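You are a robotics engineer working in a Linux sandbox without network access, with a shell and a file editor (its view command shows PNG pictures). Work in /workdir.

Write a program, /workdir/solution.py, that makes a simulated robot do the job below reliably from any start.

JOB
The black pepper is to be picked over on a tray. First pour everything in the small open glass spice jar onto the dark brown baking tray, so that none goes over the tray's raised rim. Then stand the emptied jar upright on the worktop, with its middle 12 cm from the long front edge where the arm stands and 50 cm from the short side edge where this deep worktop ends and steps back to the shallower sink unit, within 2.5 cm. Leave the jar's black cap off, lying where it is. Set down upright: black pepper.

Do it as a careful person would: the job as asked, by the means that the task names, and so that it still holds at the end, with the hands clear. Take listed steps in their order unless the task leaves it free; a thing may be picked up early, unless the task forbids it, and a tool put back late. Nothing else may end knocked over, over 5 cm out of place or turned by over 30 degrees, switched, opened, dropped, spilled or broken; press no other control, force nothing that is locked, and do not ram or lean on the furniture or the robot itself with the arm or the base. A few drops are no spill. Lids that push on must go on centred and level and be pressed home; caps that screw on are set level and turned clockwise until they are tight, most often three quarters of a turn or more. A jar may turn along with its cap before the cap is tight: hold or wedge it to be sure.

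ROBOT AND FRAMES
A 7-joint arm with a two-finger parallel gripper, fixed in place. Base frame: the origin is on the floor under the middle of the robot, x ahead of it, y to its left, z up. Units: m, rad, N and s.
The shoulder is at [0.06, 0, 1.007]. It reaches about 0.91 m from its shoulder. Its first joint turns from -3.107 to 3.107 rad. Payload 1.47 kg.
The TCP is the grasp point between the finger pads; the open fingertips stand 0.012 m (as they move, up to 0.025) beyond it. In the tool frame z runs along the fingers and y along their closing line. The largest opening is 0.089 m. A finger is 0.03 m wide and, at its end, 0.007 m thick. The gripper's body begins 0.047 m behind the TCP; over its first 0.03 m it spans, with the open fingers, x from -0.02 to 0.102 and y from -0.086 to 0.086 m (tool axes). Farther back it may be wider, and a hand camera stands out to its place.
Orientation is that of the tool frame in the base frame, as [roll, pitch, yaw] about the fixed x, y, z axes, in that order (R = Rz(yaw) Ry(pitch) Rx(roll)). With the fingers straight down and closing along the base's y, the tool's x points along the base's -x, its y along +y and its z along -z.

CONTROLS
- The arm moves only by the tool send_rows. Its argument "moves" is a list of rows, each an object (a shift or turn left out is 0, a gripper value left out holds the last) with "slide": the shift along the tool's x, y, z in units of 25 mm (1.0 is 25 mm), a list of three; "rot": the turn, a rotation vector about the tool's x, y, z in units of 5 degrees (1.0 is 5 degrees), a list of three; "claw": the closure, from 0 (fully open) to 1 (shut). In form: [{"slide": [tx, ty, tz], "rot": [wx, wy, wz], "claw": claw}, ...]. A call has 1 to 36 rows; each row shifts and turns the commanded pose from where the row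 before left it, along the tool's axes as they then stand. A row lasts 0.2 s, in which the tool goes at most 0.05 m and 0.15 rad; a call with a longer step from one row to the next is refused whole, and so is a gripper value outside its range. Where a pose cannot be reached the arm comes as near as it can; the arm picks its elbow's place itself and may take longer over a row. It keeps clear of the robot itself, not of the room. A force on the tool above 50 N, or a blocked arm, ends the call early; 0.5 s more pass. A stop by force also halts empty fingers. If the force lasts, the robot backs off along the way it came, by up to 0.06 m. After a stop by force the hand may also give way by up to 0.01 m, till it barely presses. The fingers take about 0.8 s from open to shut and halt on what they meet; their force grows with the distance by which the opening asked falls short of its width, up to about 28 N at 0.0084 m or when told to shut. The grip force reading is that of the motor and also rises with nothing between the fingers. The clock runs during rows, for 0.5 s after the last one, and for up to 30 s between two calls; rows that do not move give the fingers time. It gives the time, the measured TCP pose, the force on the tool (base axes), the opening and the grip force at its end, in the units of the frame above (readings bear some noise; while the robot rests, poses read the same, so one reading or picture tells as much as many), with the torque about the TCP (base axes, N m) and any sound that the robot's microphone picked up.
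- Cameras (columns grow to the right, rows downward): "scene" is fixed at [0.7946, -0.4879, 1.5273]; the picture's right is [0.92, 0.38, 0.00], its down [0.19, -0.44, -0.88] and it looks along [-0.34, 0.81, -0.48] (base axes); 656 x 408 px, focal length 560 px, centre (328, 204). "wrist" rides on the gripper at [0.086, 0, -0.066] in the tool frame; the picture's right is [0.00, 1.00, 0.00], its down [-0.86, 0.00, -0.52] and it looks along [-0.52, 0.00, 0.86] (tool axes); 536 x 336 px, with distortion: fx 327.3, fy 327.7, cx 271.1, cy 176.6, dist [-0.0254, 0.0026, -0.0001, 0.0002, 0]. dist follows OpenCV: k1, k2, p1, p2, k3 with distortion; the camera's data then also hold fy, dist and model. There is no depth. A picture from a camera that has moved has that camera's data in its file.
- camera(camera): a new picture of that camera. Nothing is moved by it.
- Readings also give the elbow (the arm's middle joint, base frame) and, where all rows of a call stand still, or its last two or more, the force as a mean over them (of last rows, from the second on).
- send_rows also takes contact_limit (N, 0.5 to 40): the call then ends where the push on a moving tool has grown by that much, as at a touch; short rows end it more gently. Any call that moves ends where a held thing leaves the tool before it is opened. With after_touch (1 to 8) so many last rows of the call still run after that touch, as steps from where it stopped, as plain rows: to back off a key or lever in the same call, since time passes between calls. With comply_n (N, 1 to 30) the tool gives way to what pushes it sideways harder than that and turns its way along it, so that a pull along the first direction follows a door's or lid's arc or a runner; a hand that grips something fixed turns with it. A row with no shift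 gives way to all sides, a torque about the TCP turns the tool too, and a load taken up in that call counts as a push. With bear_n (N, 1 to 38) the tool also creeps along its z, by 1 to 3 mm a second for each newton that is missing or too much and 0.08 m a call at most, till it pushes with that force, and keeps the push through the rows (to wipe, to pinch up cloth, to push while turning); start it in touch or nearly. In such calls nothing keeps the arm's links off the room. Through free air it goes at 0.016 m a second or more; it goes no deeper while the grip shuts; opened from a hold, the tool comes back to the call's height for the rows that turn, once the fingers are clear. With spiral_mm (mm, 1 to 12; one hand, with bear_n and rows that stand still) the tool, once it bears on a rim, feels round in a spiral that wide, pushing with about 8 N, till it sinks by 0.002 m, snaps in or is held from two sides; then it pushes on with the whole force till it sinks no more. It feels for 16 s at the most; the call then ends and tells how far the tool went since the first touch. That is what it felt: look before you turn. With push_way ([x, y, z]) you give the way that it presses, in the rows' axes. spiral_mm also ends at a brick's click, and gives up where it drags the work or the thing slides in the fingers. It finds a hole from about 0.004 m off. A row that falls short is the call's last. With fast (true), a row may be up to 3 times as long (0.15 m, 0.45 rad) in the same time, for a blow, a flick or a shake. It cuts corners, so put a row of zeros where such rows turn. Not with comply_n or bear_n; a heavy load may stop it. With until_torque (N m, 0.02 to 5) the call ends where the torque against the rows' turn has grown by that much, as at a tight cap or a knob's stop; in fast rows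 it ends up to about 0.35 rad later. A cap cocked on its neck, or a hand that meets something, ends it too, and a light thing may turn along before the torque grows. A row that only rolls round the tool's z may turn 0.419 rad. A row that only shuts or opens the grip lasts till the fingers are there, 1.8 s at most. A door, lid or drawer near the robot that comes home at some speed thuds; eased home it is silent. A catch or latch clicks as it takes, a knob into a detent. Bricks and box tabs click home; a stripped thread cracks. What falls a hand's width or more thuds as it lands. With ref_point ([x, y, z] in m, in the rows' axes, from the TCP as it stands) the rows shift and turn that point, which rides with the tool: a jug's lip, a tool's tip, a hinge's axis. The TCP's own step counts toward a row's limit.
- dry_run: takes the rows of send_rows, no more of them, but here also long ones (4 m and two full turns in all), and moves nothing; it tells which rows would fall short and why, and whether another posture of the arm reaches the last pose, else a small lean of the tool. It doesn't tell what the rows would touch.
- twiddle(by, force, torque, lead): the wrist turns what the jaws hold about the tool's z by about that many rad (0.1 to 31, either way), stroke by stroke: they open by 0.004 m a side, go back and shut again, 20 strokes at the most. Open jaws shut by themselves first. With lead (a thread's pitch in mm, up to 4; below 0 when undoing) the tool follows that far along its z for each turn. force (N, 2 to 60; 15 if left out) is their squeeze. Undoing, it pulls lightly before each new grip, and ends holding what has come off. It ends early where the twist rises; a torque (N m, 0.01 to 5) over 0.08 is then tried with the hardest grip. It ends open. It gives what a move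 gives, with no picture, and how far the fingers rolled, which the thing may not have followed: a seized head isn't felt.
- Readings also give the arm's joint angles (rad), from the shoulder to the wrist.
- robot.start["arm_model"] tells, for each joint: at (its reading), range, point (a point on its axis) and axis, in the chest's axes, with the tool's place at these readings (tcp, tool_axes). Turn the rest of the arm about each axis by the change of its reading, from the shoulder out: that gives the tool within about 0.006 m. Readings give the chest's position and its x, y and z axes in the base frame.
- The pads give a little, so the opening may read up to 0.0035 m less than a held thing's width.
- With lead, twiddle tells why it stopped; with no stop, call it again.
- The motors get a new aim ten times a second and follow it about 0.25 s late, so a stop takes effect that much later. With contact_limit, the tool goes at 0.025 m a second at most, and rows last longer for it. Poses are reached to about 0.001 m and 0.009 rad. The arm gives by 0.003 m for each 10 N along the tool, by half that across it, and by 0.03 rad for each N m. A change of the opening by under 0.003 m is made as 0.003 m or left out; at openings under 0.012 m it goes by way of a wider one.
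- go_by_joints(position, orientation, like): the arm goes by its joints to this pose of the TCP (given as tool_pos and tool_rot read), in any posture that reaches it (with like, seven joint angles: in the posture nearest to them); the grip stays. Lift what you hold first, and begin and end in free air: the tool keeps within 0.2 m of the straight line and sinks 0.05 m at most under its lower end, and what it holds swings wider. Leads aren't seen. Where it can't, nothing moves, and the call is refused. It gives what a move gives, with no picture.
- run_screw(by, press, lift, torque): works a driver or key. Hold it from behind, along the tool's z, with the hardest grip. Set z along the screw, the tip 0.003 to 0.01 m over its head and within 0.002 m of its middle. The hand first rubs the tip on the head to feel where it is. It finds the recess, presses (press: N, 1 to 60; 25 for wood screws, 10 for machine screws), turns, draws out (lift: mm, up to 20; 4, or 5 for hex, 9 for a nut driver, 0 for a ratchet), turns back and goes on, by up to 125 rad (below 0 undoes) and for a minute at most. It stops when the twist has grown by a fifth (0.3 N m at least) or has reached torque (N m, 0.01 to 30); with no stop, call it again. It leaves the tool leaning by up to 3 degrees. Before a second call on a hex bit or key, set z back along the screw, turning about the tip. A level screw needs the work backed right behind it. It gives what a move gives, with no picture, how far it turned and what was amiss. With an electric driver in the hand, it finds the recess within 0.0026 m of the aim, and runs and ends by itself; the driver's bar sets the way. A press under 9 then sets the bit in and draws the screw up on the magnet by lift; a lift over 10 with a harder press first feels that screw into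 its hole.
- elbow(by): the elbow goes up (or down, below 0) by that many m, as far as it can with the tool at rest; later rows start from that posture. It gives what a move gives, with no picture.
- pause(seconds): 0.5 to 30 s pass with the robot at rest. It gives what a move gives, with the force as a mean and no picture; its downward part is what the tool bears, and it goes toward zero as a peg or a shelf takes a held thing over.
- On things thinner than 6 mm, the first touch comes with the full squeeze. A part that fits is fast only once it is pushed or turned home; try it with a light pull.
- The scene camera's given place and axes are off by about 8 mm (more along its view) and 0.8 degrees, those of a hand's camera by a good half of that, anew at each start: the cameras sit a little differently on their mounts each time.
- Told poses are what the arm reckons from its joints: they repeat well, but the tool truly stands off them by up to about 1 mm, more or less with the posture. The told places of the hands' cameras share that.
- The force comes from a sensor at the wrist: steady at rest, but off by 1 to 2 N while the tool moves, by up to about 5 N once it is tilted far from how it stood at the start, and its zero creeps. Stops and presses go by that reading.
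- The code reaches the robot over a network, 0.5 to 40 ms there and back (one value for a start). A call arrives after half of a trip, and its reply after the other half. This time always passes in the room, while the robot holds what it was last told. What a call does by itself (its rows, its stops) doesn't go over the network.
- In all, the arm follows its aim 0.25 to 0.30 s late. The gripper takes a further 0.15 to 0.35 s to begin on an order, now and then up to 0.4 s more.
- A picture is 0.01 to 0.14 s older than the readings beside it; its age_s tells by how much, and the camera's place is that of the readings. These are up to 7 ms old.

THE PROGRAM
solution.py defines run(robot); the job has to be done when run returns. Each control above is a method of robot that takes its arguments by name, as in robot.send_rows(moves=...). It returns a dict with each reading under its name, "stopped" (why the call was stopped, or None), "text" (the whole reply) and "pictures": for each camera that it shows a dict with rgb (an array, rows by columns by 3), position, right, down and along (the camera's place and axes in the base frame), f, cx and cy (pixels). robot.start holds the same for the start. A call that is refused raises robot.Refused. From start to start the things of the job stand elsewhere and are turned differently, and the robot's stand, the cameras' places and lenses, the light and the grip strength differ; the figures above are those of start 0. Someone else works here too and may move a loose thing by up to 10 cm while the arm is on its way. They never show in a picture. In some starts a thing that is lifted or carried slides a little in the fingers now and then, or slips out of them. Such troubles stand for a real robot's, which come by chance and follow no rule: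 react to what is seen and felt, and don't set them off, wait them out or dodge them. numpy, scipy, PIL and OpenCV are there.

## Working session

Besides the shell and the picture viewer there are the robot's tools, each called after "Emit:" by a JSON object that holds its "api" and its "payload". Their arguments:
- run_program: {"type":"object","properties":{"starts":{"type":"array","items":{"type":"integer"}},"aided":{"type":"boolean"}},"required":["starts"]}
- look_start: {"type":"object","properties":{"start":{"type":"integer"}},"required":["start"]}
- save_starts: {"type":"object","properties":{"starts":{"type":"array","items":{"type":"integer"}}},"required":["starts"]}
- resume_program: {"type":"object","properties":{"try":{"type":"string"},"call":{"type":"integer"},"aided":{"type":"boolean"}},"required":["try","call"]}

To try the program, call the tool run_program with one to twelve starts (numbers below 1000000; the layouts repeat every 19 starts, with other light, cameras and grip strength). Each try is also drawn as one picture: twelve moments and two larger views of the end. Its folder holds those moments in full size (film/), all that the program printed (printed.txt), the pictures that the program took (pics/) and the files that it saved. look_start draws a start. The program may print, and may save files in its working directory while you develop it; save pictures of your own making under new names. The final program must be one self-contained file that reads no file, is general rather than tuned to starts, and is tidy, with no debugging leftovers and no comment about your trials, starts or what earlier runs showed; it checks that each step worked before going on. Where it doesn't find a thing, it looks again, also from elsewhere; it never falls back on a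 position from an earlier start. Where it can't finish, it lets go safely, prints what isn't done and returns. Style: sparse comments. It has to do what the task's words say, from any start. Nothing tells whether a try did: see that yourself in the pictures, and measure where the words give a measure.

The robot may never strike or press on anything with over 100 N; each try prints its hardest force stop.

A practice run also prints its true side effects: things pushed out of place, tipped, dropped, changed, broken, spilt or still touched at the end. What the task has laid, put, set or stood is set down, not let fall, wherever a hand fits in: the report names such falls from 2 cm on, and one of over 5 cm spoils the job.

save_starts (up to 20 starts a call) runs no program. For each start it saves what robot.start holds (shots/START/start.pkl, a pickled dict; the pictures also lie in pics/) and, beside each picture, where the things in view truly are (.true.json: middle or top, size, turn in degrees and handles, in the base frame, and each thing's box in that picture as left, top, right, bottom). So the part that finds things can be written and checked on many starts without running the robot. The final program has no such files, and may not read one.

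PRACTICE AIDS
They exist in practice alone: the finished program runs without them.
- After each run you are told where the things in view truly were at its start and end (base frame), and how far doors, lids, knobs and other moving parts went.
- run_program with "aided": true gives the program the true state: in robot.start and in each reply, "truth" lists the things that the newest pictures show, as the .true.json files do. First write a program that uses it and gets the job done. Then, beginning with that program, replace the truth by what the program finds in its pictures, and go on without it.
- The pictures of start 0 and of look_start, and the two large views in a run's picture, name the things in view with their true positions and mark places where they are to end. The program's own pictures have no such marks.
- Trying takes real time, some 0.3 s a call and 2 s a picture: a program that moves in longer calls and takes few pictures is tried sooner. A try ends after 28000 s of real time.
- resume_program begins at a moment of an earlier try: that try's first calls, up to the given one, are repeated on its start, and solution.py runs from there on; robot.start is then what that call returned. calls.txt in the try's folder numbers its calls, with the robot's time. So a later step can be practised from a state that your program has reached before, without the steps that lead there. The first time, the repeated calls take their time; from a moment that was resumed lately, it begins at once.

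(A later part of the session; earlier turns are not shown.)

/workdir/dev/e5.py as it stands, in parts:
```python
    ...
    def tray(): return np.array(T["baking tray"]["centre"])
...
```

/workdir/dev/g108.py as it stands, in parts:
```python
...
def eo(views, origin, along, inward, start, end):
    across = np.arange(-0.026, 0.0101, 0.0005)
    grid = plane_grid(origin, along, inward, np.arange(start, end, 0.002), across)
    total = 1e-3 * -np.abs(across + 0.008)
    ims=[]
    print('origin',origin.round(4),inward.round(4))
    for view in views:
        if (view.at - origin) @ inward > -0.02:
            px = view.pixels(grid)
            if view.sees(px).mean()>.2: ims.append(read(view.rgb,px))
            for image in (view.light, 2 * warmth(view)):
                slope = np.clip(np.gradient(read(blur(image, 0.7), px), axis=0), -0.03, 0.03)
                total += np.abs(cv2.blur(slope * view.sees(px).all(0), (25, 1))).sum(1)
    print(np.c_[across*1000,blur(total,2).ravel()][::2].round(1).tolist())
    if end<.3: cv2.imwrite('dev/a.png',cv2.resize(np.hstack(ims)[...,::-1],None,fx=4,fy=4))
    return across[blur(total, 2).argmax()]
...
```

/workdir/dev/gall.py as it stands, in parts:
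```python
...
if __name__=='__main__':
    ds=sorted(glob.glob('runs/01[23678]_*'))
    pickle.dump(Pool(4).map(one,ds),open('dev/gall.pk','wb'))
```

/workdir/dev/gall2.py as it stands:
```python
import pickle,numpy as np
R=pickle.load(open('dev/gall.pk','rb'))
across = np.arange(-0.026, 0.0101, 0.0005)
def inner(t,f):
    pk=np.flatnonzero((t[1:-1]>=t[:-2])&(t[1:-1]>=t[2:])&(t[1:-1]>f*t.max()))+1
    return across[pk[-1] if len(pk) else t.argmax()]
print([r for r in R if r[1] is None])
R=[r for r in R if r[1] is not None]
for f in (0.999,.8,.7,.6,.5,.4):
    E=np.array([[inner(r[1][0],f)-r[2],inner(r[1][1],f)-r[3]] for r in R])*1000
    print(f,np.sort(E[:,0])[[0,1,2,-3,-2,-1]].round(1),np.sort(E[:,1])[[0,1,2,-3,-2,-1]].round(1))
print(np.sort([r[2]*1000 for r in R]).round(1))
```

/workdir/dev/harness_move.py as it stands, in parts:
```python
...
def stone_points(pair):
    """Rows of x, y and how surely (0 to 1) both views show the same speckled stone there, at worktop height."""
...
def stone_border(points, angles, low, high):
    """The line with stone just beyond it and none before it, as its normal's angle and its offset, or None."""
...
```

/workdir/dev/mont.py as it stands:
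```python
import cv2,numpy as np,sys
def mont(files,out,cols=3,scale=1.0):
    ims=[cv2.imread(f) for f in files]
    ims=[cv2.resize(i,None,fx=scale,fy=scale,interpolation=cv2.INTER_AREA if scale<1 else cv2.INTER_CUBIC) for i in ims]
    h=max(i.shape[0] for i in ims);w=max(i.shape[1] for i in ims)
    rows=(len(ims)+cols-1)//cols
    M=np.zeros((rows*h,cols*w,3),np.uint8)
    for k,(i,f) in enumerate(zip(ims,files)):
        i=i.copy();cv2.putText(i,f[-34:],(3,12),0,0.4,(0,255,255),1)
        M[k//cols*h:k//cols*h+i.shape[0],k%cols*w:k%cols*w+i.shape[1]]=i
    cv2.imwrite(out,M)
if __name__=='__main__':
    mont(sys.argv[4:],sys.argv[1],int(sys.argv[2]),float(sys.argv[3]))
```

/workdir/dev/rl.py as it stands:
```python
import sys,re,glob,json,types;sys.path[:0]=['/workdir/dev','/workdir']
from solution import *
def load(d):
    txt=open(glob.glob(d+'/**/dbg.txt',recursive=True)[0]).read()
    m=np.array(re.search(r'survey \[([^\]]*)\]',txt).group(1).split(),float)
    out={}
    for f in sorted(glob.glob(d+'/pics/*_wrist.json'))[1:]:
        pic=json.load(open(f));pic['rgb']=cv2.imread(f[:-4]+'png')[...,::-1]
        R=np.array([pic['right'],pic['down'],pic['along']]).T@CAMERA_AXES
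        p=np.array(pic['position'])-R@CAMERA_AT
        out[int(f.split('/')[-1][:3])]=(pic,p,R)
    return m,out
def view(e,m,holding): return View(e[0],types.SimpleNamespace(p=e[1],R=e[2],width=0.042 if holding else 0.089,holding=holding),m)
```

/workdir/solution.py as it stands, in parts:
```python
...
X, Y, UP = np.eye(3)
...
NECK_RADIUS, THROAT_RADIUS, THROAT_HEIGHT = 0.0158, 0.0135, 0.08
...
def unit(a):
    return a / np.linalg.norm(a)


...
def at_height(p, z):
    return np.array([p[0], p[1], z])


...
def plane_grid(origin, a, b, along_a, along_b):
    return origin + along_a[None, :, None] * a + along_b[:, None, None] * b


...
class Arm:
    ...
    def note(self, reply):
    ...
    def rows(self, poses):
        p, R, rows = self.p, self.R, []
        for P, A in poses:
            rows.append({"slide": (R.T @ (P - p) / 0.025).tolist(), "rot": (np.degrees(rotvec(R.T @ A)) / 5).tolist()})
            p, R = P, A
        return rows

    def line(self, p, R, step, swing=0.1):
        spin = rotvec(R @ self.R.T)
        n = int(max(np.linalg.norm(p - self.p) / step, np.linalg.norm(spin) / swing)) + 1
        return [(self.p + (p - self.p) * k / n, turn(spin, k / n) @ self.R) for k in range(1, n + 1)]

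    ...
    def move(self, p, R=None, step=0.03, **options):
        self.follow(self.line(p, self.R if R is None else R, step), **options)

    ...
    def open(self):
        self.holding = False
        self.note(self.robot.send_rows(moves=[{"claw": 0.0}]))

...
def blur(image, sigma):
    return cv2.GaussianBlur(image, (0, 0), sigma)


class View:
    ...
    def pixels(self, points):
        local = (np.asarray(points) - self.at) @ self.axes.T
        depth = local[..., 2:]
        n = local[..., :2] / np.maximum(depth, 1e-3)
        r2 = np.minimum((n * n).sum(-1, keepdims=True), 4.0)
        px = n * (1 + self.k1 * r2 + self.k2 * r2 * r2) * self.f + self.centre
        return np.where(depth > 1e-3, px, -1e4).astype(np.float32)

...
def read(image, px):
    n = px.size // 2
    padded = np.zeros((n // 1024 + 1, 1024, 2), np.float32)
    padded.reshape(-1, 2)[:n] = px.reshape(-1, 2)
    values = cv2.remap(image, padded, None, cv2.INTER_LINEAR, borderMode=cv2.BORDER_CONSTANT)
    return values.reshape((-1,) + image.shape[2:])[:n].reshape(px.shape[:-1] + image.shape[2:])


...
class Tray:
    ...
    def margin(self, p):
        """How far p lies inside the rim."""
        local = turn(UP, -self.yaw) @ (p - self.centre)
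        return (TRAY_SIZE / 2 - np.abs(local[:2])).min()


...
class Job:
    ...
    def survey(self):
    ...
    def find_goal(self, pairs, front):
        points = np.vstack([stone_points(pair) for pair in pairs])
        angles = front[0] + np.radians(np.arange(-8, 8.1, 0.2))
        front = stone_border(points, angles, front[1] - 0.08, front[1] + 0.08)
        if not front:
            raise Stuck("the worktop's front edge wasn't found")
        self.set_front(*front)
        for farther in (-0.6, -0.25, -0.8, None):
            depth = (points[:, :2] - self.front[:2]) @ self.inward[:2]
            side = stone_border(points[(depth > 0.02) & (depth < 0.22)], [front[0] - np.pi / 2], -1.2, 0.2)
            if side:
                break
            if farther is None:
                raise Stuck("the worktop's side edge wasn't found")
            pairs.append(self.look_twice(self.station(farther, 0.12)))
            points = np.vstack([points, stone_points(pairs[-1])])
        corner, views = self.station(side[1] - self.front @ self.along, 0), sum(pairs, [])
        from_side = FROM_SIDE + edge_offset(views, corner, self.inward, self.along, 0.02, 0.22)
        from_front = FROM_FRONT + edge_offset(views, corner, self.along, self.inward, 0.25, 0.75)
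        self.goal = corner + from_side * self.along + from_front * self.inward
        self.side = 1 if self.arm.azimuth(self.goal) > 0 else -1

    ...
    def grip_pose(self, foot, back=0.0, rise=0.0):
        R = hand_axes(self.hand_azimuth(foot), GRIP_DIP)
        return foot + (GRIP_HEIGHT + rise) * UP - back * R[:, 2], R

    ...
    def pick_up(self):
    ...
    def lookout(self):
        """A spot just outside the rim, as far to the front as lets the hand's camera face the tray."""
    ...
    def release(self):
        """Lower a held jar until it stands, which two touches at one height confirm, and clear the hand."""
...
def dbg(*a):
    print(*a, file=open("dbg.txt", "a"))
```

View /workdir/dev/a.png

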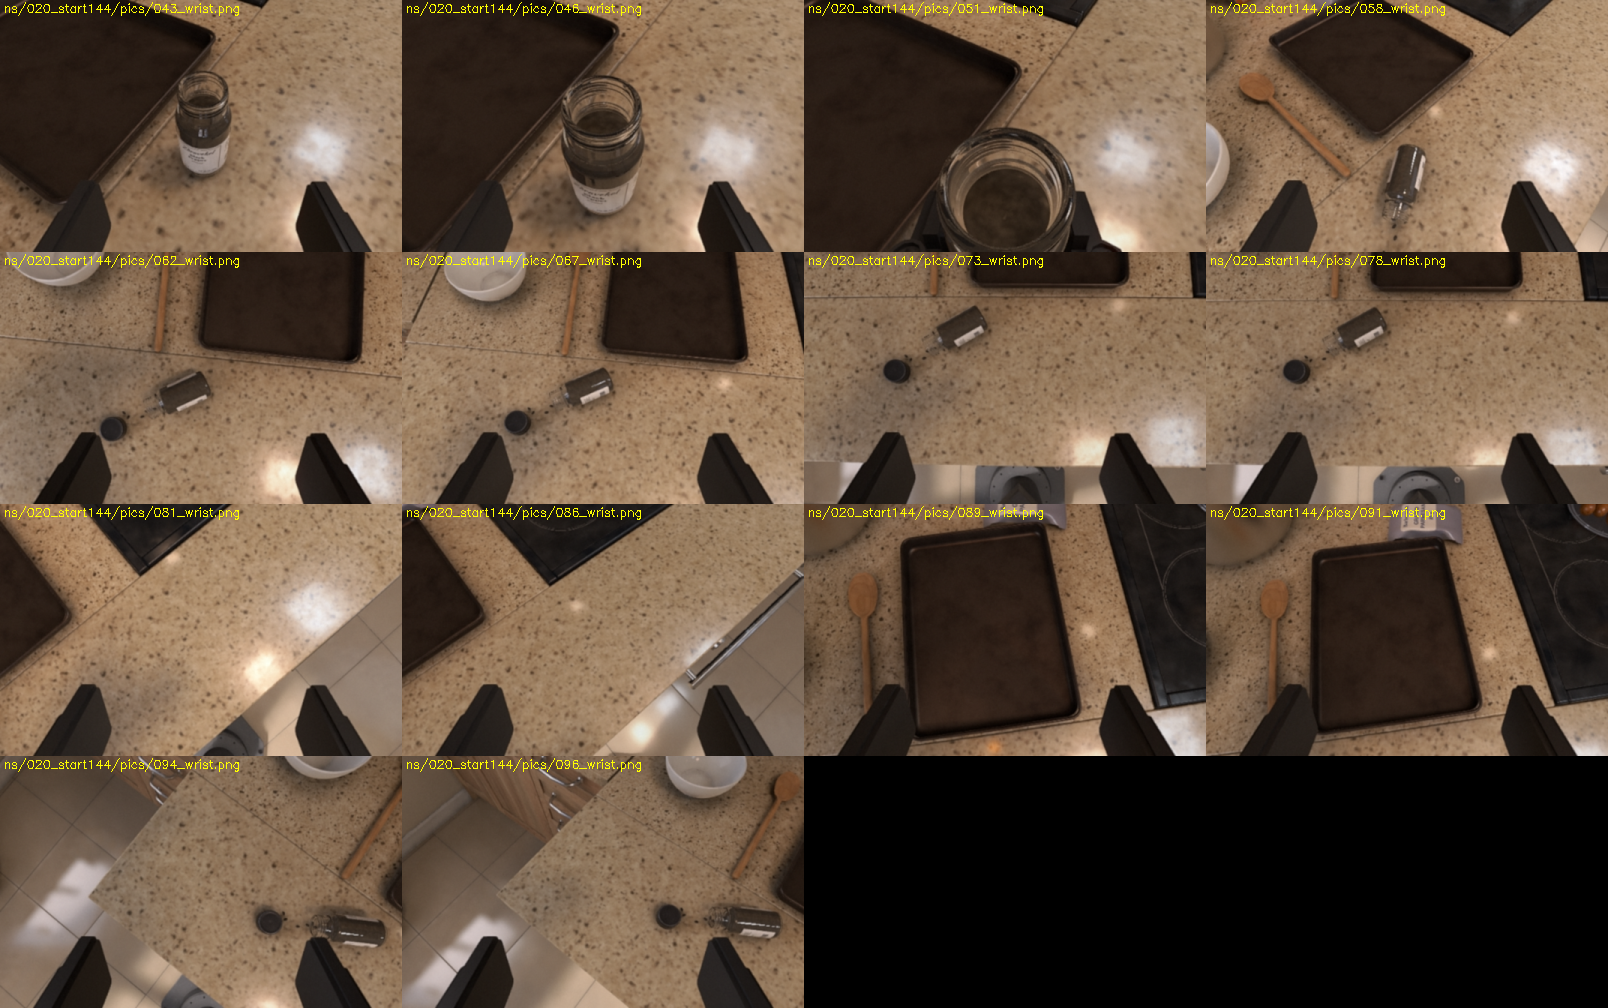

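```bash
cd /workdir; python3 dev/mont.py dev/b.png 4 0.75 $(ls runs/021_start158/pics/*_wrist.png | sed -n 22,33p); sed -i 's/if end<.3: cv2.imwrite/if end>.3: cv2.imwrite/' dev/g108.py; python dev/g108.py runs/021_start152 2>/dev/null; python - <<'E'
import cv2,numpy as np
a=cv2.imread('/workdir/dev/a.png');b=cv2.imread('/workdir/dev/b.png')
a=cv2.resize(a,(b.shape[1],200));cv2.imwrite('/workdir/dev/a.png',np.vstack([b,a]))
E
```

```text
(np.float64(1.0471975511965976), np.float64(0.2840000000000002))
origin [-0.024   0.4274  0.91  ] [ 0.788  -0.6157  0.    ]
[[-26.0, 0.3], [-25.0, 0.3], [-24.0, 0.3], [-23.0, 0.4], [-22.0, 0.4], [-21.0, 0.5], [-20.0, 0.5], [-19.0, 0.5], [-18.0, 0.5], [-17.0, 0.6], [-16.0, 0.7], [-15.0, 0.7], [-14.0, 0.8], [-13.0, 0.8], [-12.0, 0.9], [-11.0, 1.0], [-10.0, 1.1], [-9.0, 1.3], [-8.0, 1.5], [-7.0, 1.6], [-6.0, 1.7], [-5.0, 1.7], [-4.0, 1.7], [-3.0, 1.8], [-2.0, 1.9], [-1.0, 2.1], [0.0, 2.2], [1.0, 2.6], [2.0, 3.0], [3.0, 3.3], [4.0, 3.2], [5.0, 2.7], [6.0, 2.3], [7.0, 2.0], [8.0, 1.9], [9.0, 1.8], [10.0, 1.8]]
origin [-0.024   0.4274  0.91  ] [0.6157 0.788  0.    ]
[[-26.0, 11.6], [-25.0, 11.4], [-24.0, 10.9], [-23.0, 10.3], [-22.0, 9.7], [-21.0, 9.3], [-20.0, 8.9], [-19.0, 8.4], [-18.0, 7.7], [-17.0, 6.9], [-16.0, 6.0], [-15.0, 5.3], [-14.0, 4.8], [-13.0, 4.4], [-12.0, 4.3], [-11.0, 4.6], [-10.0, 5.0], [-9.0, 5.2], [-8.0, 5.2], [-7.0, 5.0], [-6.0, 4.6], [-5.0, 4.1], [-4.0, 3.7], [-3.0, 3.7], [-2.0, 3.9], [-1.0, 4.1], [0.0, 4.4], [1.0, 4.5], [2.0, 4.5], [3.0, 4.5], [4.0, 4.4], [5.0, 4.4], [6.0, 4.5], [7.0, 4.8], [8.0, 5.4], [9.0, 6.1], [10.0, 6.4]]
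[0.43026555 0.19175129 0.91      ]
```

View /workdir/dev/a.png

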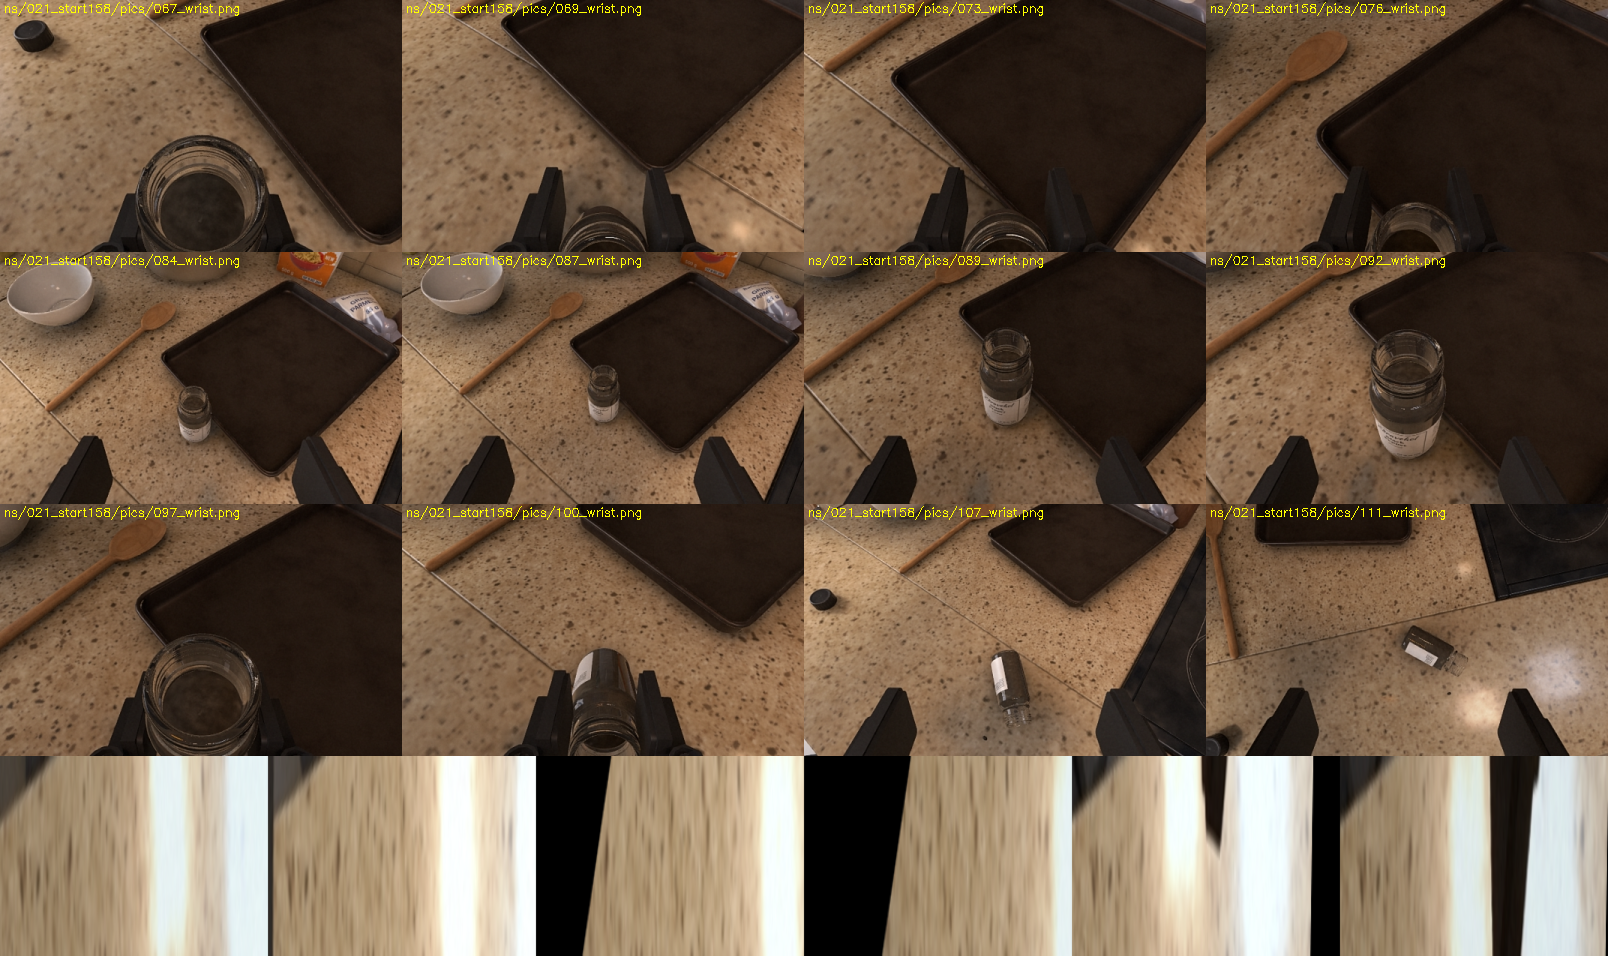

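```bash
cd /workdir; cat > dev/g152.py <<'E'
import sys;sys.path[:0]=['dev','.']
from rl import *
d=sys.argv[1]
m,P=load(d)
ks=sorted(P)[:8]
views=[view(P[k],m,False) for k in ks]
pairs=[views[i:i+2] for i in range(0,8,2)]
def draw(pts):
    im=np.zeros((400,400,3),np.uint8)
    ij=((pts[:,:2]-[-.3,-.5])/0.0035).astype(int); ok=(ij>=0).all(1)&(ij<400).all(1)
    im[399-ij[ok,0],399-ij[ok,1]]=(pts[ok,2:]*[0,255,255]+[120,0,0])
    return im
pts=[stone_points(p) for p in pairs]
top=np.hstack([cv2.resize(v.rgb[...,::-1].astype(np.uint8),(400,250)) for v in views[::2]])
cv2.imwrite('dev/a.png',np.vstack([top,np.hstack([draw(p) for p in pts])]))
f=stone_border(pts[0],np.radians(np.arange(-80,111)),0.1,0.6);print(np.degrees(f[0]),f[1])
f=stone_border(np.vstack(pts),np.radians(np.arange(-80,111)),0.1,0.6);print(np.degrees(f[0]),f[1])
E
python dev/g152.py runs/021_start152
```

```text
59.99999999999999 0.2840000000000002
45.0 0.3090000000000002
```

View /workdir/dev/a.png

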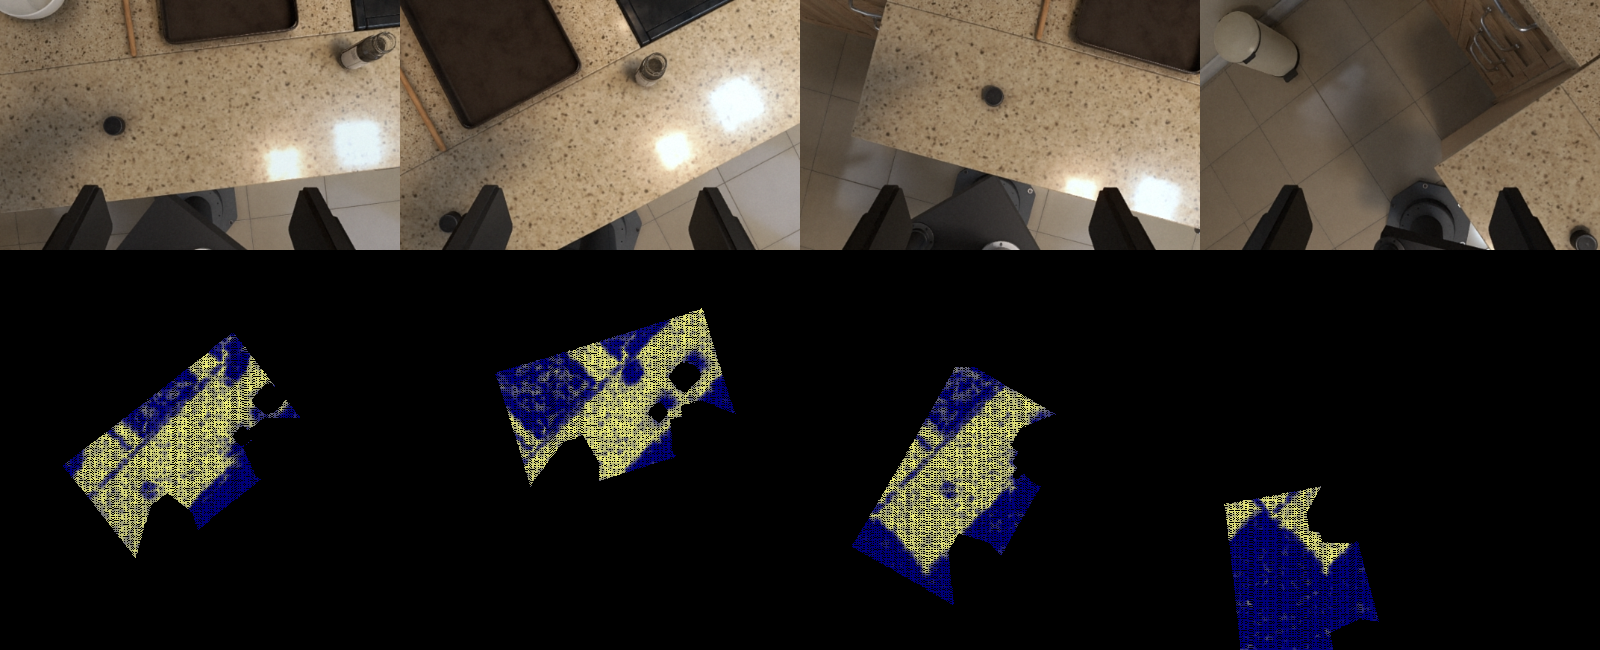

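```bash
cd /workdir; python - <<'E'
s=open('solution.py').read()
s=s.replace("""        angles = front[0] + np.radians(np.arange(-8, 8.1, 0.2))
        front = stone_border(points, angles, front[1] - 0.08, front[1] + 0.08)
""","""        front = stone_border(points, front[0] + np.radians(np.arange(-30, 30.1, 0.2)), 0.1, 0.6)
""")
open('solution.py','w').write(s)
E
sed -i "s#glob.glob('runs/01\[23678\]_\*')#glob.glob('runs/01[236789]_*')+glob.glob('runs/02[01]_*')#" dev/gall.py; time python dev/gall.py; python dev/gall2.py | head -6
cat > dev/hs.py <<'E'
import sys;sys.path[:0]=['dev','.']
from rl import *
import pickle
from multiprocessing import Pool
def prof(view,arm):
    ahead, across = unit(at_height(arm.R[:, 2], 0)), arm.R[:, 1]
    angles = np.linspace(-2, 2, 48)[:, None]
    spokes = np.cos(angles) * ahead + np.sin(angles) * across
    A,B=np.arange(-0.012, 0.012, 0.0007), np.arange(-0.005, 0.005, 0.0007)
    centres = plane_grid(arm.p, ahead, across, A,B)
    light, soft, frame = blur(view.light, 1.2), blur(view.light, 5), np.ones_like(view.light)
    def score(hang):
        throats = centres.reshape(-1, 1, 3) + (THROAT_HEIGHT - hang) * UP
        rings = [view.pixels(throats + (THROAT_RADIUS + off) * spokes) for off in (0.0008, -0.0008, -0.004)]
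        outer, inner, core = [read(light, px) for px in rings]
        middle = read(soft, view.pixels(throats + 0.004 * ahead))
        contrast = np.tanh((outer - inner - np.abs(inner - middle) / 2 - np.abs(core - middle) / 2) / 0.3)
        seen = read(frame, rings[0]) > 0.99
        s=((contrast * seen).sum(1) / np.maximum(seen.sum(1), 30))
        return s.max(),hang,A[s.argmax()%len(A)]
    return max(score(h) for h in np.arange(0.025, 0.096, 0.002))
def one(d):
    m,P=load(d);out=[]
    H=[(float(a),np.array(b.split(),float),float(c)) for a,b,c in re.findall(r'hang (\S+) \[([^\]]*)\] (\S+)',open(d+'/dbg.txt').read())]
    ks=sorted(P);i=0
    for h,p,w in H:
        while i<len(ks) and np.linalg.norm(P[ks[i]][1]-p)>0.004: i+=1
        if i==len(ks): break
        e=P[ks[i]]
        out.append((d,ks[i],w)+prof(view(e,m,True),types.SimpleNamespace(p=p,R=e[2])))
        i+=1
    return out
if __name__=='__main__':
    R=sum(Pool(2).map(one,sorted(glob.glob('runs/01[89]_*')+glob.glob('runs/02[01]_*'))),[])
    pickle.dump(R,open('dev/hs.pk','wb'))
    R.sort(key=lambda r:r[3]);print(len(R),np.percentile([r[3] for r in R],[5,10,25,50,90]).round(2))
    for r in R[:24]: print(r[0][5:],r[1],r[2],np.round(r[3:],3))
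    print(np.percentile([r[5] for r in R],[0,1,5,50,95,99,100]))
E
python dev/hs.py
```

```text
[]
0.999 [-9.  -6.2 -2.8  3.6  3.6  5. ] [-1.6 -1.6 -1.5  2.   2.   2.5]
0.8 [-9.  -6.2 -2.8  3.6  3.6  5. ] [-1.6 -1.6 -1.5  2.   2.   2.5]
0.7 [-6.2 -2.8 -2.4  3.6  3.6  5. ] [-1.6 -1.6 -1.5  2.   2.   2.5]
0.6 [-2.4 -2.  -2.   3.6  4.9  5. ] [-1.6 -1.6 -1.5  2.   2.   2.5]
0.5 [-2.4 -2.  -2.   3.6  4.9  5. ] [-1.6 -1.6 -1.5  2.   2.   2.5]
368 [0.55 0.61 0.72 0.82 0.96]
021_start158 73 0.0408 [ 0.018  0.031 -0.006]
021_start158 100 0.0335 [ 0.074  0.025 -0.012]
021_start158 69 0.0408 [ 0.329  0.061 -0.011]
018_start117 84 0.0413 [0.393 0.053 0.003]
019_start123 47 0.0421 [ 0.401  0.049 -0.   ]
021_start153 61 0.0411 [0.435 0.049 0.003]
018_start111 53 0.0411 [ 0.441  0.037 -0.   ]
018_start117 87 0.0413 [0.454 0.053 0.003]
019_start123 63 0.0421 [ 0.462  0.049 -0.   ]
020_start148 55 0.0411 [0.466 0.055 0.005]
018_start111 55 0.0411 [0.469 0.039 0.002]
019_start123 61 0.0421 [0.487 0.051 0.001]
019_start123 43 0.0421 [0.488 0.051 0.001]
019_start123 40 0.0421 [0.488 0.051 0.001]
021_start153 42 0.0425 [0.502 0.049 0.003]
020_start143 40 0.0413 [ 0.52   0.049 -0.001]
020_start148 41 0.0411 [0.533 0.057 0.001]
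018_start120 55 0.0412 [ 0.535  0.061 -0.005]
020_start143 55 0.0413 [ 0.545  0.049 -0.002]
020_start148 59 0.0411 [0.546 0.057 0.006]
021_start158 217 0.0413 [ 0.547  0.061 -0.004]
021_start153 63 0.0411 [0.553 0.049 0.003]
021_start153 47 0.0425 [0.554 0.047 0.003]
020_start149 42 0.0423 [ 0.561  0.049 -0.002]
[-0.012    -0.010131 -0.004755 -0.0001    0.0041    0.007593  0.0111  ]
real	0m42.820s
user	1m20.045s
sys	0m3.737s
```

```bash
cd /workdir; python - <<'E'
import pickle,numpy as np
for r in pickle.load(open('dev/hs.pk','rb')):
    if abs(r[5])>0.0062 or r[4]>0.066: print(r[0][5:],r[1],r[2],np.round(r[3:],3))
s=open('solution.py').read()
open('dev/sol_v7.py','w').write(s)
h='''

def run(robot):
    job = Job(robot); arm = job.arm
    job.survey(); job.pick_up()
    def F(tag):
        r = robot.pause(seconds=0.5); arm.note(r)
        dbg(tag, np.round(r["contact_force"], 2), np.round(r["ft_torque"], 3), arm.p.round(4))
    def go(p, lim, R=None):
        p0 = arm.p
        r = robot.send_rows(moves=arm.rows(arm.line(p, arm.R if R is None else R, 0.006))[:36], contact_limit=lim)
        try: arm.note(r)
        except Slipped: dbg("SLIP")
        dbg("go", lim, "went", round(np.linalg.norm(arm.p - p0), 4), "of", round(np.linalg.norm(p - p0), 4), r["stopped"], np.round(r["contact_force"], 2), r["time_s"])
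    F("gripped")
    arm.move(arm.p + 0.01 * UP); F("lifted")
    spot = at_height(job.lookout(), arm.p[2])
    go(spot, 3, job.grip_pose(spot)[1]); arm.move(spot, job.grip_pose(spot)[1]); F("lookout")
    d = unit(at_height(job.tray.centre - spot, 0))
    arm.move(spot + 0.03 * UP); F("up")
    for lim in (0.5, 1.0, 1.5, 2.0):
        go(spot + 0.03 * UP + 0.12 * d, lim); go(spot + 0.03 * UP, lim); arm.move(spot + 0.03 * UP)
    F("free")
    arm.move(spot)
    for lim in (0.5, 1.0, 1.5, 2.0):
        t = [x for x in robot.camera(camera="wrist")["truth"] if "tray" in str(x)]
        dbg(str(t)[:120], round(job.tray.margin(arm.p), 3))
        go(spot + 0.08 * d, lim); dbg("margin", round(job.tray.margin(arm.p), 3)); arm.move(spot)
    job.release()
'''
open('solution.py','w').write(s+h)
E
```

```text
018_start117 37 0.042 [0.888 0.083 0.009]
018_start118 34 0.0429 [ 0.968  0.089 -0.002]
018_start118 51 0.0421 [0.961 0.077 0.001]
018_start118 69 0.0411 [0.962 0.089 0.001]
019_start128 49 0.042 [0.804 0.091 0.006]
019_start128 77 0.0412 [ 0.805  0.069 -0.009]
019_start128 87 0.0412 [ 0.563  0.065 -0.01 ]
019_start128 89 0.0412 [ 0.648  0.061 -0.009]
019_start128 92 0.0412 [ 0.836  0.065 -0.009]
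019_start130 60 0.0411 [ 0.956  0.053 -0.006]
019_start130 63 0.0411 [ 0.963  0.053 -0.006]
020_start144 34 0.0413 [0.97  0.089 0.004]
020_start147 38 0.0423 [0.976 0.087 0.003]
020_start148 43 0.0411 [0.66  0.063 0.011]
020_start148 53 0.0411 [0.665 0.063 0.011]
021_start155 36 0.0424 [0.73  0.087 0.009]
021_start155 71 0.0412 [ 0.623  0.047 -0.009]
021_start155 74 0.0412 [ 0.701  0.053 -0.006]
021_start156 42 0.0424 [0.962 0.069 0.001]
021_start158 34 0.0416 [ 0.975  0.085 -0.   ]
021_start158 50 0.0416 [0.909 0.091 0.007]
021_start158 69 0.0408 [ 0.329  0.061 -0.011]
021_start158 76 0.0396 [ 0.851  0.091 -0.012]
021_start158 100 0.0335 [ 0.074  0.025 -0.012]
021_start158 142 0.0413 [ 0.844  0.083 -0.002]
021_start158 159 0.0413 [ 0.914  0.081 -0.011]
```

Emit:
{"api": "run_program", "payload": {"starts": [162,163,165], "aided": true}}

```text
start 162: the program ran to its end; ended at 110 s after 65 calls; force stops 0; side effects: none; picture: runs/022_start162/film.png
truly, at the start (base frame, m): black pepper jar middle [0.411, 0.367, 0.96], turned -6.0 degrees; baking tray middle [0.584, 0.488, 0.922], turned -45.0 degrees; front ledge top [0.841, -0.219, 0.91], turned -45.0 degrees
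truly, at the end (base frame, m): black pepper jar middle [0.486, 0.275, 0.96], turned -20.0 degrees; baking tray middle [0.599, 0.508, 0.922], turned -43.0 degrees; top pan unit pan drawer middle [0.374, 0.39, 0.784], slid to 0.0 (shut 0.0, open 0.475); lid middle [0.191, 0.445, 0.919], turned -45.0 degrees
truly, parts that move: top pan unit pan drawer slides from 0 (shut) to 475 (open) mm: 0 at the start, 0 to 0 on the way, 0 at the end; middle pan unit pan drawer slides from 0 (shut) to 475 (open) mm: 0 at the start, 0 to 0 on the way, 0 at the end

start 163: the program ran to its end; ended at 100 s after 64 calls; force stops 0; side effects: none; picture: runs/022_start163/film.png
truly, at the start (base frame, m): black pepper jar middle [0.374, -0.368, 0.96], turned 156.0 degrees; baking tray middle [0.523, -0.549, 0.922], turned -135.0 degrees; front ledge top [-0.184, -0.806, 0.91], turned -135.0 degrees; lid middle [0.481, -0.155, 0.919], turned -135.0 degrees
truly, at the end (base frame, m): black pepper jar middle [0.448, -0.296, 0.96], turned 164.0 degrees; baking tray middle [0.523, -0.549, 0.922], turned -135.0 degrees; front ledge top [-0.184, -0.806, 0.91], turned -135.0 degrees; lid middle [0.481, -0.155, 0.919], turned -135.0 degrees; wooden spoon middle [0.644, -0.389, 0.918], turned -43.0 degrees

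start 165: the program ran to its end; ended at 102 s after 64 calls; force stops 0; side effects: none; picture: runs/022_start165/film.png
truly, at the start (base frame, m): black pepper jar middle [0.267, -0.437, 0.96], turned 90.0 degrees; baking tray middle [0.676, -0.184, 0.922], turned -69.0 degrees; front ledge top [0.39, -0.8, 0.91], turned -90.0 degrees
truly, at the end (base frame, m): black pepper jar middle [0.524, -0.034, 0.96], turned 145.0 degrees; baking tray middle [0.7, -0.174, 0.922], turned -75.0 degrees; front ledge top [0.39, -0.8, 0.91], turned -90.0 degrees; wooden spoon middle [0.68, 0.08, 0.918], turned 2.0 degrees
```

```bash
cd /workdir; cp dev/sol_v7.py solution.py; for d in runs/022_*; do echo $d; tail -n +5 $d/dbg.txt | cut -c1-170; done
```

```text
runs/022_start162
gripped [ 0.  -0.7 -0.7] [ 0.12 -0.02  0.03] [0.4095 0.3658 0.9586]
lifted [ 0.3 -0.3 -2.2] [ 0.12 -0.01  0.05] [0.4093 0.366  0.9686]
go 3 went 0.1201 of 0.1197 None [ 0.1 -0.7 -1.8] 44.0
lookout [ 0.2 -0.7 -1.7] [ 0.07 -0.04  0.08] [0.4851 0.2732 0.9687]
up [ 0.1 -0.8 -1.5] [ 0.05 -0.05  0.05] [0.4847 0.2734 0.9986]
go 0.5 went 0.0371 of 0.1203 stopped in row 8: the force on the tool changed by as much as was asked; the commanded pose now lies on the row's line, as far along as the t
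go 0.5 went 0.0369 of 0.0368 None [ 0.1 -0.6 -1.6] 52.1
go 1.0 went 0.1204 of 0.1196 None [ 0.1 -0.9 -1.6] 58.2
go 1.0 went 0.1217 of 0.1208 None [ 0.3 -1.  -1.5] 63.6
go 1.5 went 0.119 of 0.1197 None [ 0.  -0.8 -1.7] 69.8
go 1.5 went 0.1193 of 0.1193 None [ 0.  -0.9 -1.5] 75.2
go 2.0 went 0.1175 of 0.119 None [ 0.2 -0.9 -1.6] 81.3
go 2.0 went 0.1194 of 0.1185 None [ 0.1 -0.7 -1.4] 86.7
free [-0.1 -0.6 -1.8] [ 0.08 -0.06  0.02] [0.4851 0.2736 0.9981]
[{'name': 'baking tray', 'centre': [0.584, 0.488, 0.922], 'size': [0.25, 0.33, 0.024], 'yaw': -45.0, 'tilt': 0, 'foot_to -0.06
go 0.5 went 0.0094 of 0.0796 stopped in row 3: the force on the tool changed by as much as was asked; the commanded pose now lies on the row's line, as far along as the t
margin -0.051
[{'name': 'baking tray', 'centre': [0.584, 0.488, 0.922], 'size': [0.25, 0.33, 0.024], 'yaw': -45.0, 'tilt': 0, 'foot_to -0.06
go 1.0 went 0.0369 of 0.0799 stopped in row 8: the force on the tool changed by as much as was asked; the commanded pose now lies on the row's line, as far along as the t
margin -0.025
[{'name': 'baking tray', 'centre': [0.586, 0.49, 0.922], 'size': [0.25, 0.33, 0.024], 'yaw': -45.0, 'tilt': 0, 'foot_top -0.06
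go 1.5 went 0.0416 of 0.0799 stopped in row 9: the force on the tool changed by as much as was asked; the commanded pose now lies on the row's line, as far along as the t
margin -0.021
[{'name': 'baking tray', 'centre': [0.589, 0.494, 0.922], 'size': [0.25, 0.33, 0.024], 'yaw': -44.0, 'tilt': 0, 'foot_to -0.06
go 2.0 went 0.0598 of 0.0801 stopped in row 12: the force on the tool changed by as much as was asked; the commanded pose now lies on the row's line, as far along as the 
margin -0.004
down [0.486  0.2736 0.9587] 0.0412
runs/022_start163
gripped [ 0.4  0.5 -0.3] [-0.09  0.03 -0.01] [ 0.3777 -0.3705  0.9593]
lifted [ 0.3  0.3 -2.1] [-0.11  0.04 -0.04] [ 0.3771 -0.3708  0.9696]
go 3 went 0.098 of 0.0968 None [ 0.4  0.5 -1.8] 41.7
lookout [ 0.5  0.5 -2.1] [-0.12  0.04 -0.07] [ 0.448  -0.3067  0.9696]
up [ 0.5  0.4 -2. ] [-0.11  0.03 -0.07] [ 0.4486 -0.3044  0.9991]
go 0.5 went 0.1144 of 0.1206 stopped in row 21: the force on the tool changed by as much as was asked; the commanded pose now lies on the row's line, as far along as the 
go 0.5 went 0.014 of 0.1138 stopped in row 4: the force on the tool changed by as much as was asked; the commanded pose now lies on the row's line, as far along as the to
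go 1.0 went 0.12 of 0.1208 None [ 0.7  0.5 -1.8] 59.2
go 1.0 went 0.1189 of 0.1192 None [ 0.6  0.2 -1.7] 64.5
go 1.5 went 0.1186 of 0.1191 None [ 0.5  0.4 -1.8] 70.6
go 1.5 went 0.1198 of 0.1195 None [ 0.8  0.1 -1.7] 76.0
go 2.0 went 0.1187 of 0.1193 None [ 0.4  0.5 -1.8] 82.1
go 2.0 went 0.0571 of 0.1194 stopped in row 11: the force on the tool changed by as much as was asked; the commanded pose now lies on the row's line, as far along as the 
free [ 0.6  0.1 -2. ] [-0.09  0.04 -0.08] [ 0.448  -0.3058  0.9985]
[{'name': 'baking tray', 'centre': [0.523, -0.549, 0.922], 'size': [0.25, 0.33, 0.024], 'yaw': -135.0, 'tilt': 0, 'foot_ -0.059
go 0.5 went 0.0002 of 0.0794 stopped in row 1: the force on the tool changed by as much as was asked; the commanded pose now lies on the row's line, as far along as the t
margin -0.059
[{'name': 'baking tray', 'centre': [0.523, -0.549, 0.922], 'size': [0.25, 0.33, 0.024], 'yaw': -135.0, 'tilt': 0, 'foot_ -0.059
go 1.0 went 0.0005 of 0.0795 stopped in row 2: the force on the tool changed by as much as was asked; the commanded pose now lies on the row's line, as far along as the t
margin -0.059
[{'name': 'baking tray', 'centre': [0.523, -0.549, 0.922], 'size': [0.25, 0.33, 0.024], 'yaw': -135.0, 'tilt': 0, 'foot_ -0.059
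go 1.5 went 0.0002 of 0.0792 stopped in row 2: the force on the tool changed by as much as was asked; the commanded pose now lies on the row's line, as far along as the t
margin -0.059
[{'name': 'baking tray', 'centre': [0.523, -0.549, 0.922], 'size': [0.25, 0.33, 0.024], 'yaw': -135.0, 'tilt': 0, 'foot_ -0.059
go 2.0 went 0.0001 of 0.0791 stopped in row 2: the force on the tool changed by as much as was asked; the commanded pose now lies on the row's line, as far along as the t
margin -0.059
down [ 0.4488 -0.3058  0.9755] 0.0408
runs/022_start165
gripped [0.3 0.1 0.1] [ 0.    0.02 -0.03] [ 0.2673 -0.4408  0.9592]
lifted [0.  0.1 0.1] [ 0.01  0.   -0.01] [ 0.2672 -0.4409  0.9692]
go 3 went 0.0793 of 0.4794 stopped in row 15: the force on the tool changed by as much as was asked; the commanded pose now lies on the row's line, as far along as the to
lookout [0.  0.2 0.1] [0.03 0.02 0.01] [ 0.5245 -0.038   0.9693]
up [ 0.1  0.  -1.3] [0.   0.03 0.  ] [ 0.5252 -0.0361  0.9987]
go 0.5 went 0.0141 of 0.1208 stopped in row 4: the force on the tool changed by as much as was asked; the commanded pose now lies on the row's line, as far along as the t
go 0.5 went 0.0008 of 0.0133 stopped in row 2: the force on the tool changed by as much as was asked; the commanded pose now lies on the row's line, as far along as the t
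go 1.0 went 0.12 of 0.1202 None [ 0.   0.1 -1.3] 61.2
go 1.0 went 0.1196 of 0.1198 None [ 0.1  0.  -1.3] 66.5
go 1.5 went 0.119 of 0.1197 None [ 0.1  0.1 -1.4] 72.5
go 1.5 went 0.1187 of 0.1193 None [ 0.1 -0.1 -1.3] 77.8
go 2.0 went 0.1223 of 0.1206 None [ 0.1  0.2 -1.3] 83.9
go 2.0 went 0.1219 of 0.1217 None [ 0.1  0.  -1.3] 89.2
free [ 0.2 -0.1 -1.3] [0.02 0.03 0.  ] [ 0.5252 -0.0373  0.9994]
[{'name': 'baking tray', 'centre': [0.7, -0.174, 0.922], 'size': [0.25, 0.33, 0.024], 'yaw': -75.0, 'tilt': 0, 'foot_top -0.061
go 0.5 went 0.0001 of 0.0801 stopped in row 1: the force on the tool changed by as much as was asked; the commanded pose now lies on the row's line, as far along as the t
margin -0.061
[{'name': 'baking tray', 'centre': [0.7, -0.174, 0.922], 'size': [0.25, 0.33, 0.024], 'yaw': -75.0, 'tilt': 0, 'foot_top -0.06
go 1.0 went 0.0005 of 0.0802 stopped in row 1: the force on the tool changed by as much as was asked; the commanded pose now lies on the row's line, as far along as the t
margin -0.06
[{'name': 'baking tray', 'centre': [0.7, -0.174, 0.922], 'size': [0.25, 0.33, 0.024], 'yaw': -75.0, 'tilt': 0, 'foot_top -0.06
go 1.5 went 0.0005 of 0.0801 stopped in row 2: the force on the tool changed by as much as was asked; the commanded pose now lies on the row's line, as far along as the t
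margin -0.06
[{'name': 'baking tray', 'centre': [0.7, -0.174, 0.922], 'size': [0.25, 0.33, 0.024], 'yaw': -75.0, 'tilt': 0, 'foot_top -0.06
go 2.0 went 0.0002 of 0.0801 stopped in row 2: the force on the tool changed by as much as was asked; the commanded pose now lies on the row's line, as far along as the t
margin -0.06
down [ 0.5256 -0.037   0.9699] 0.0424
```

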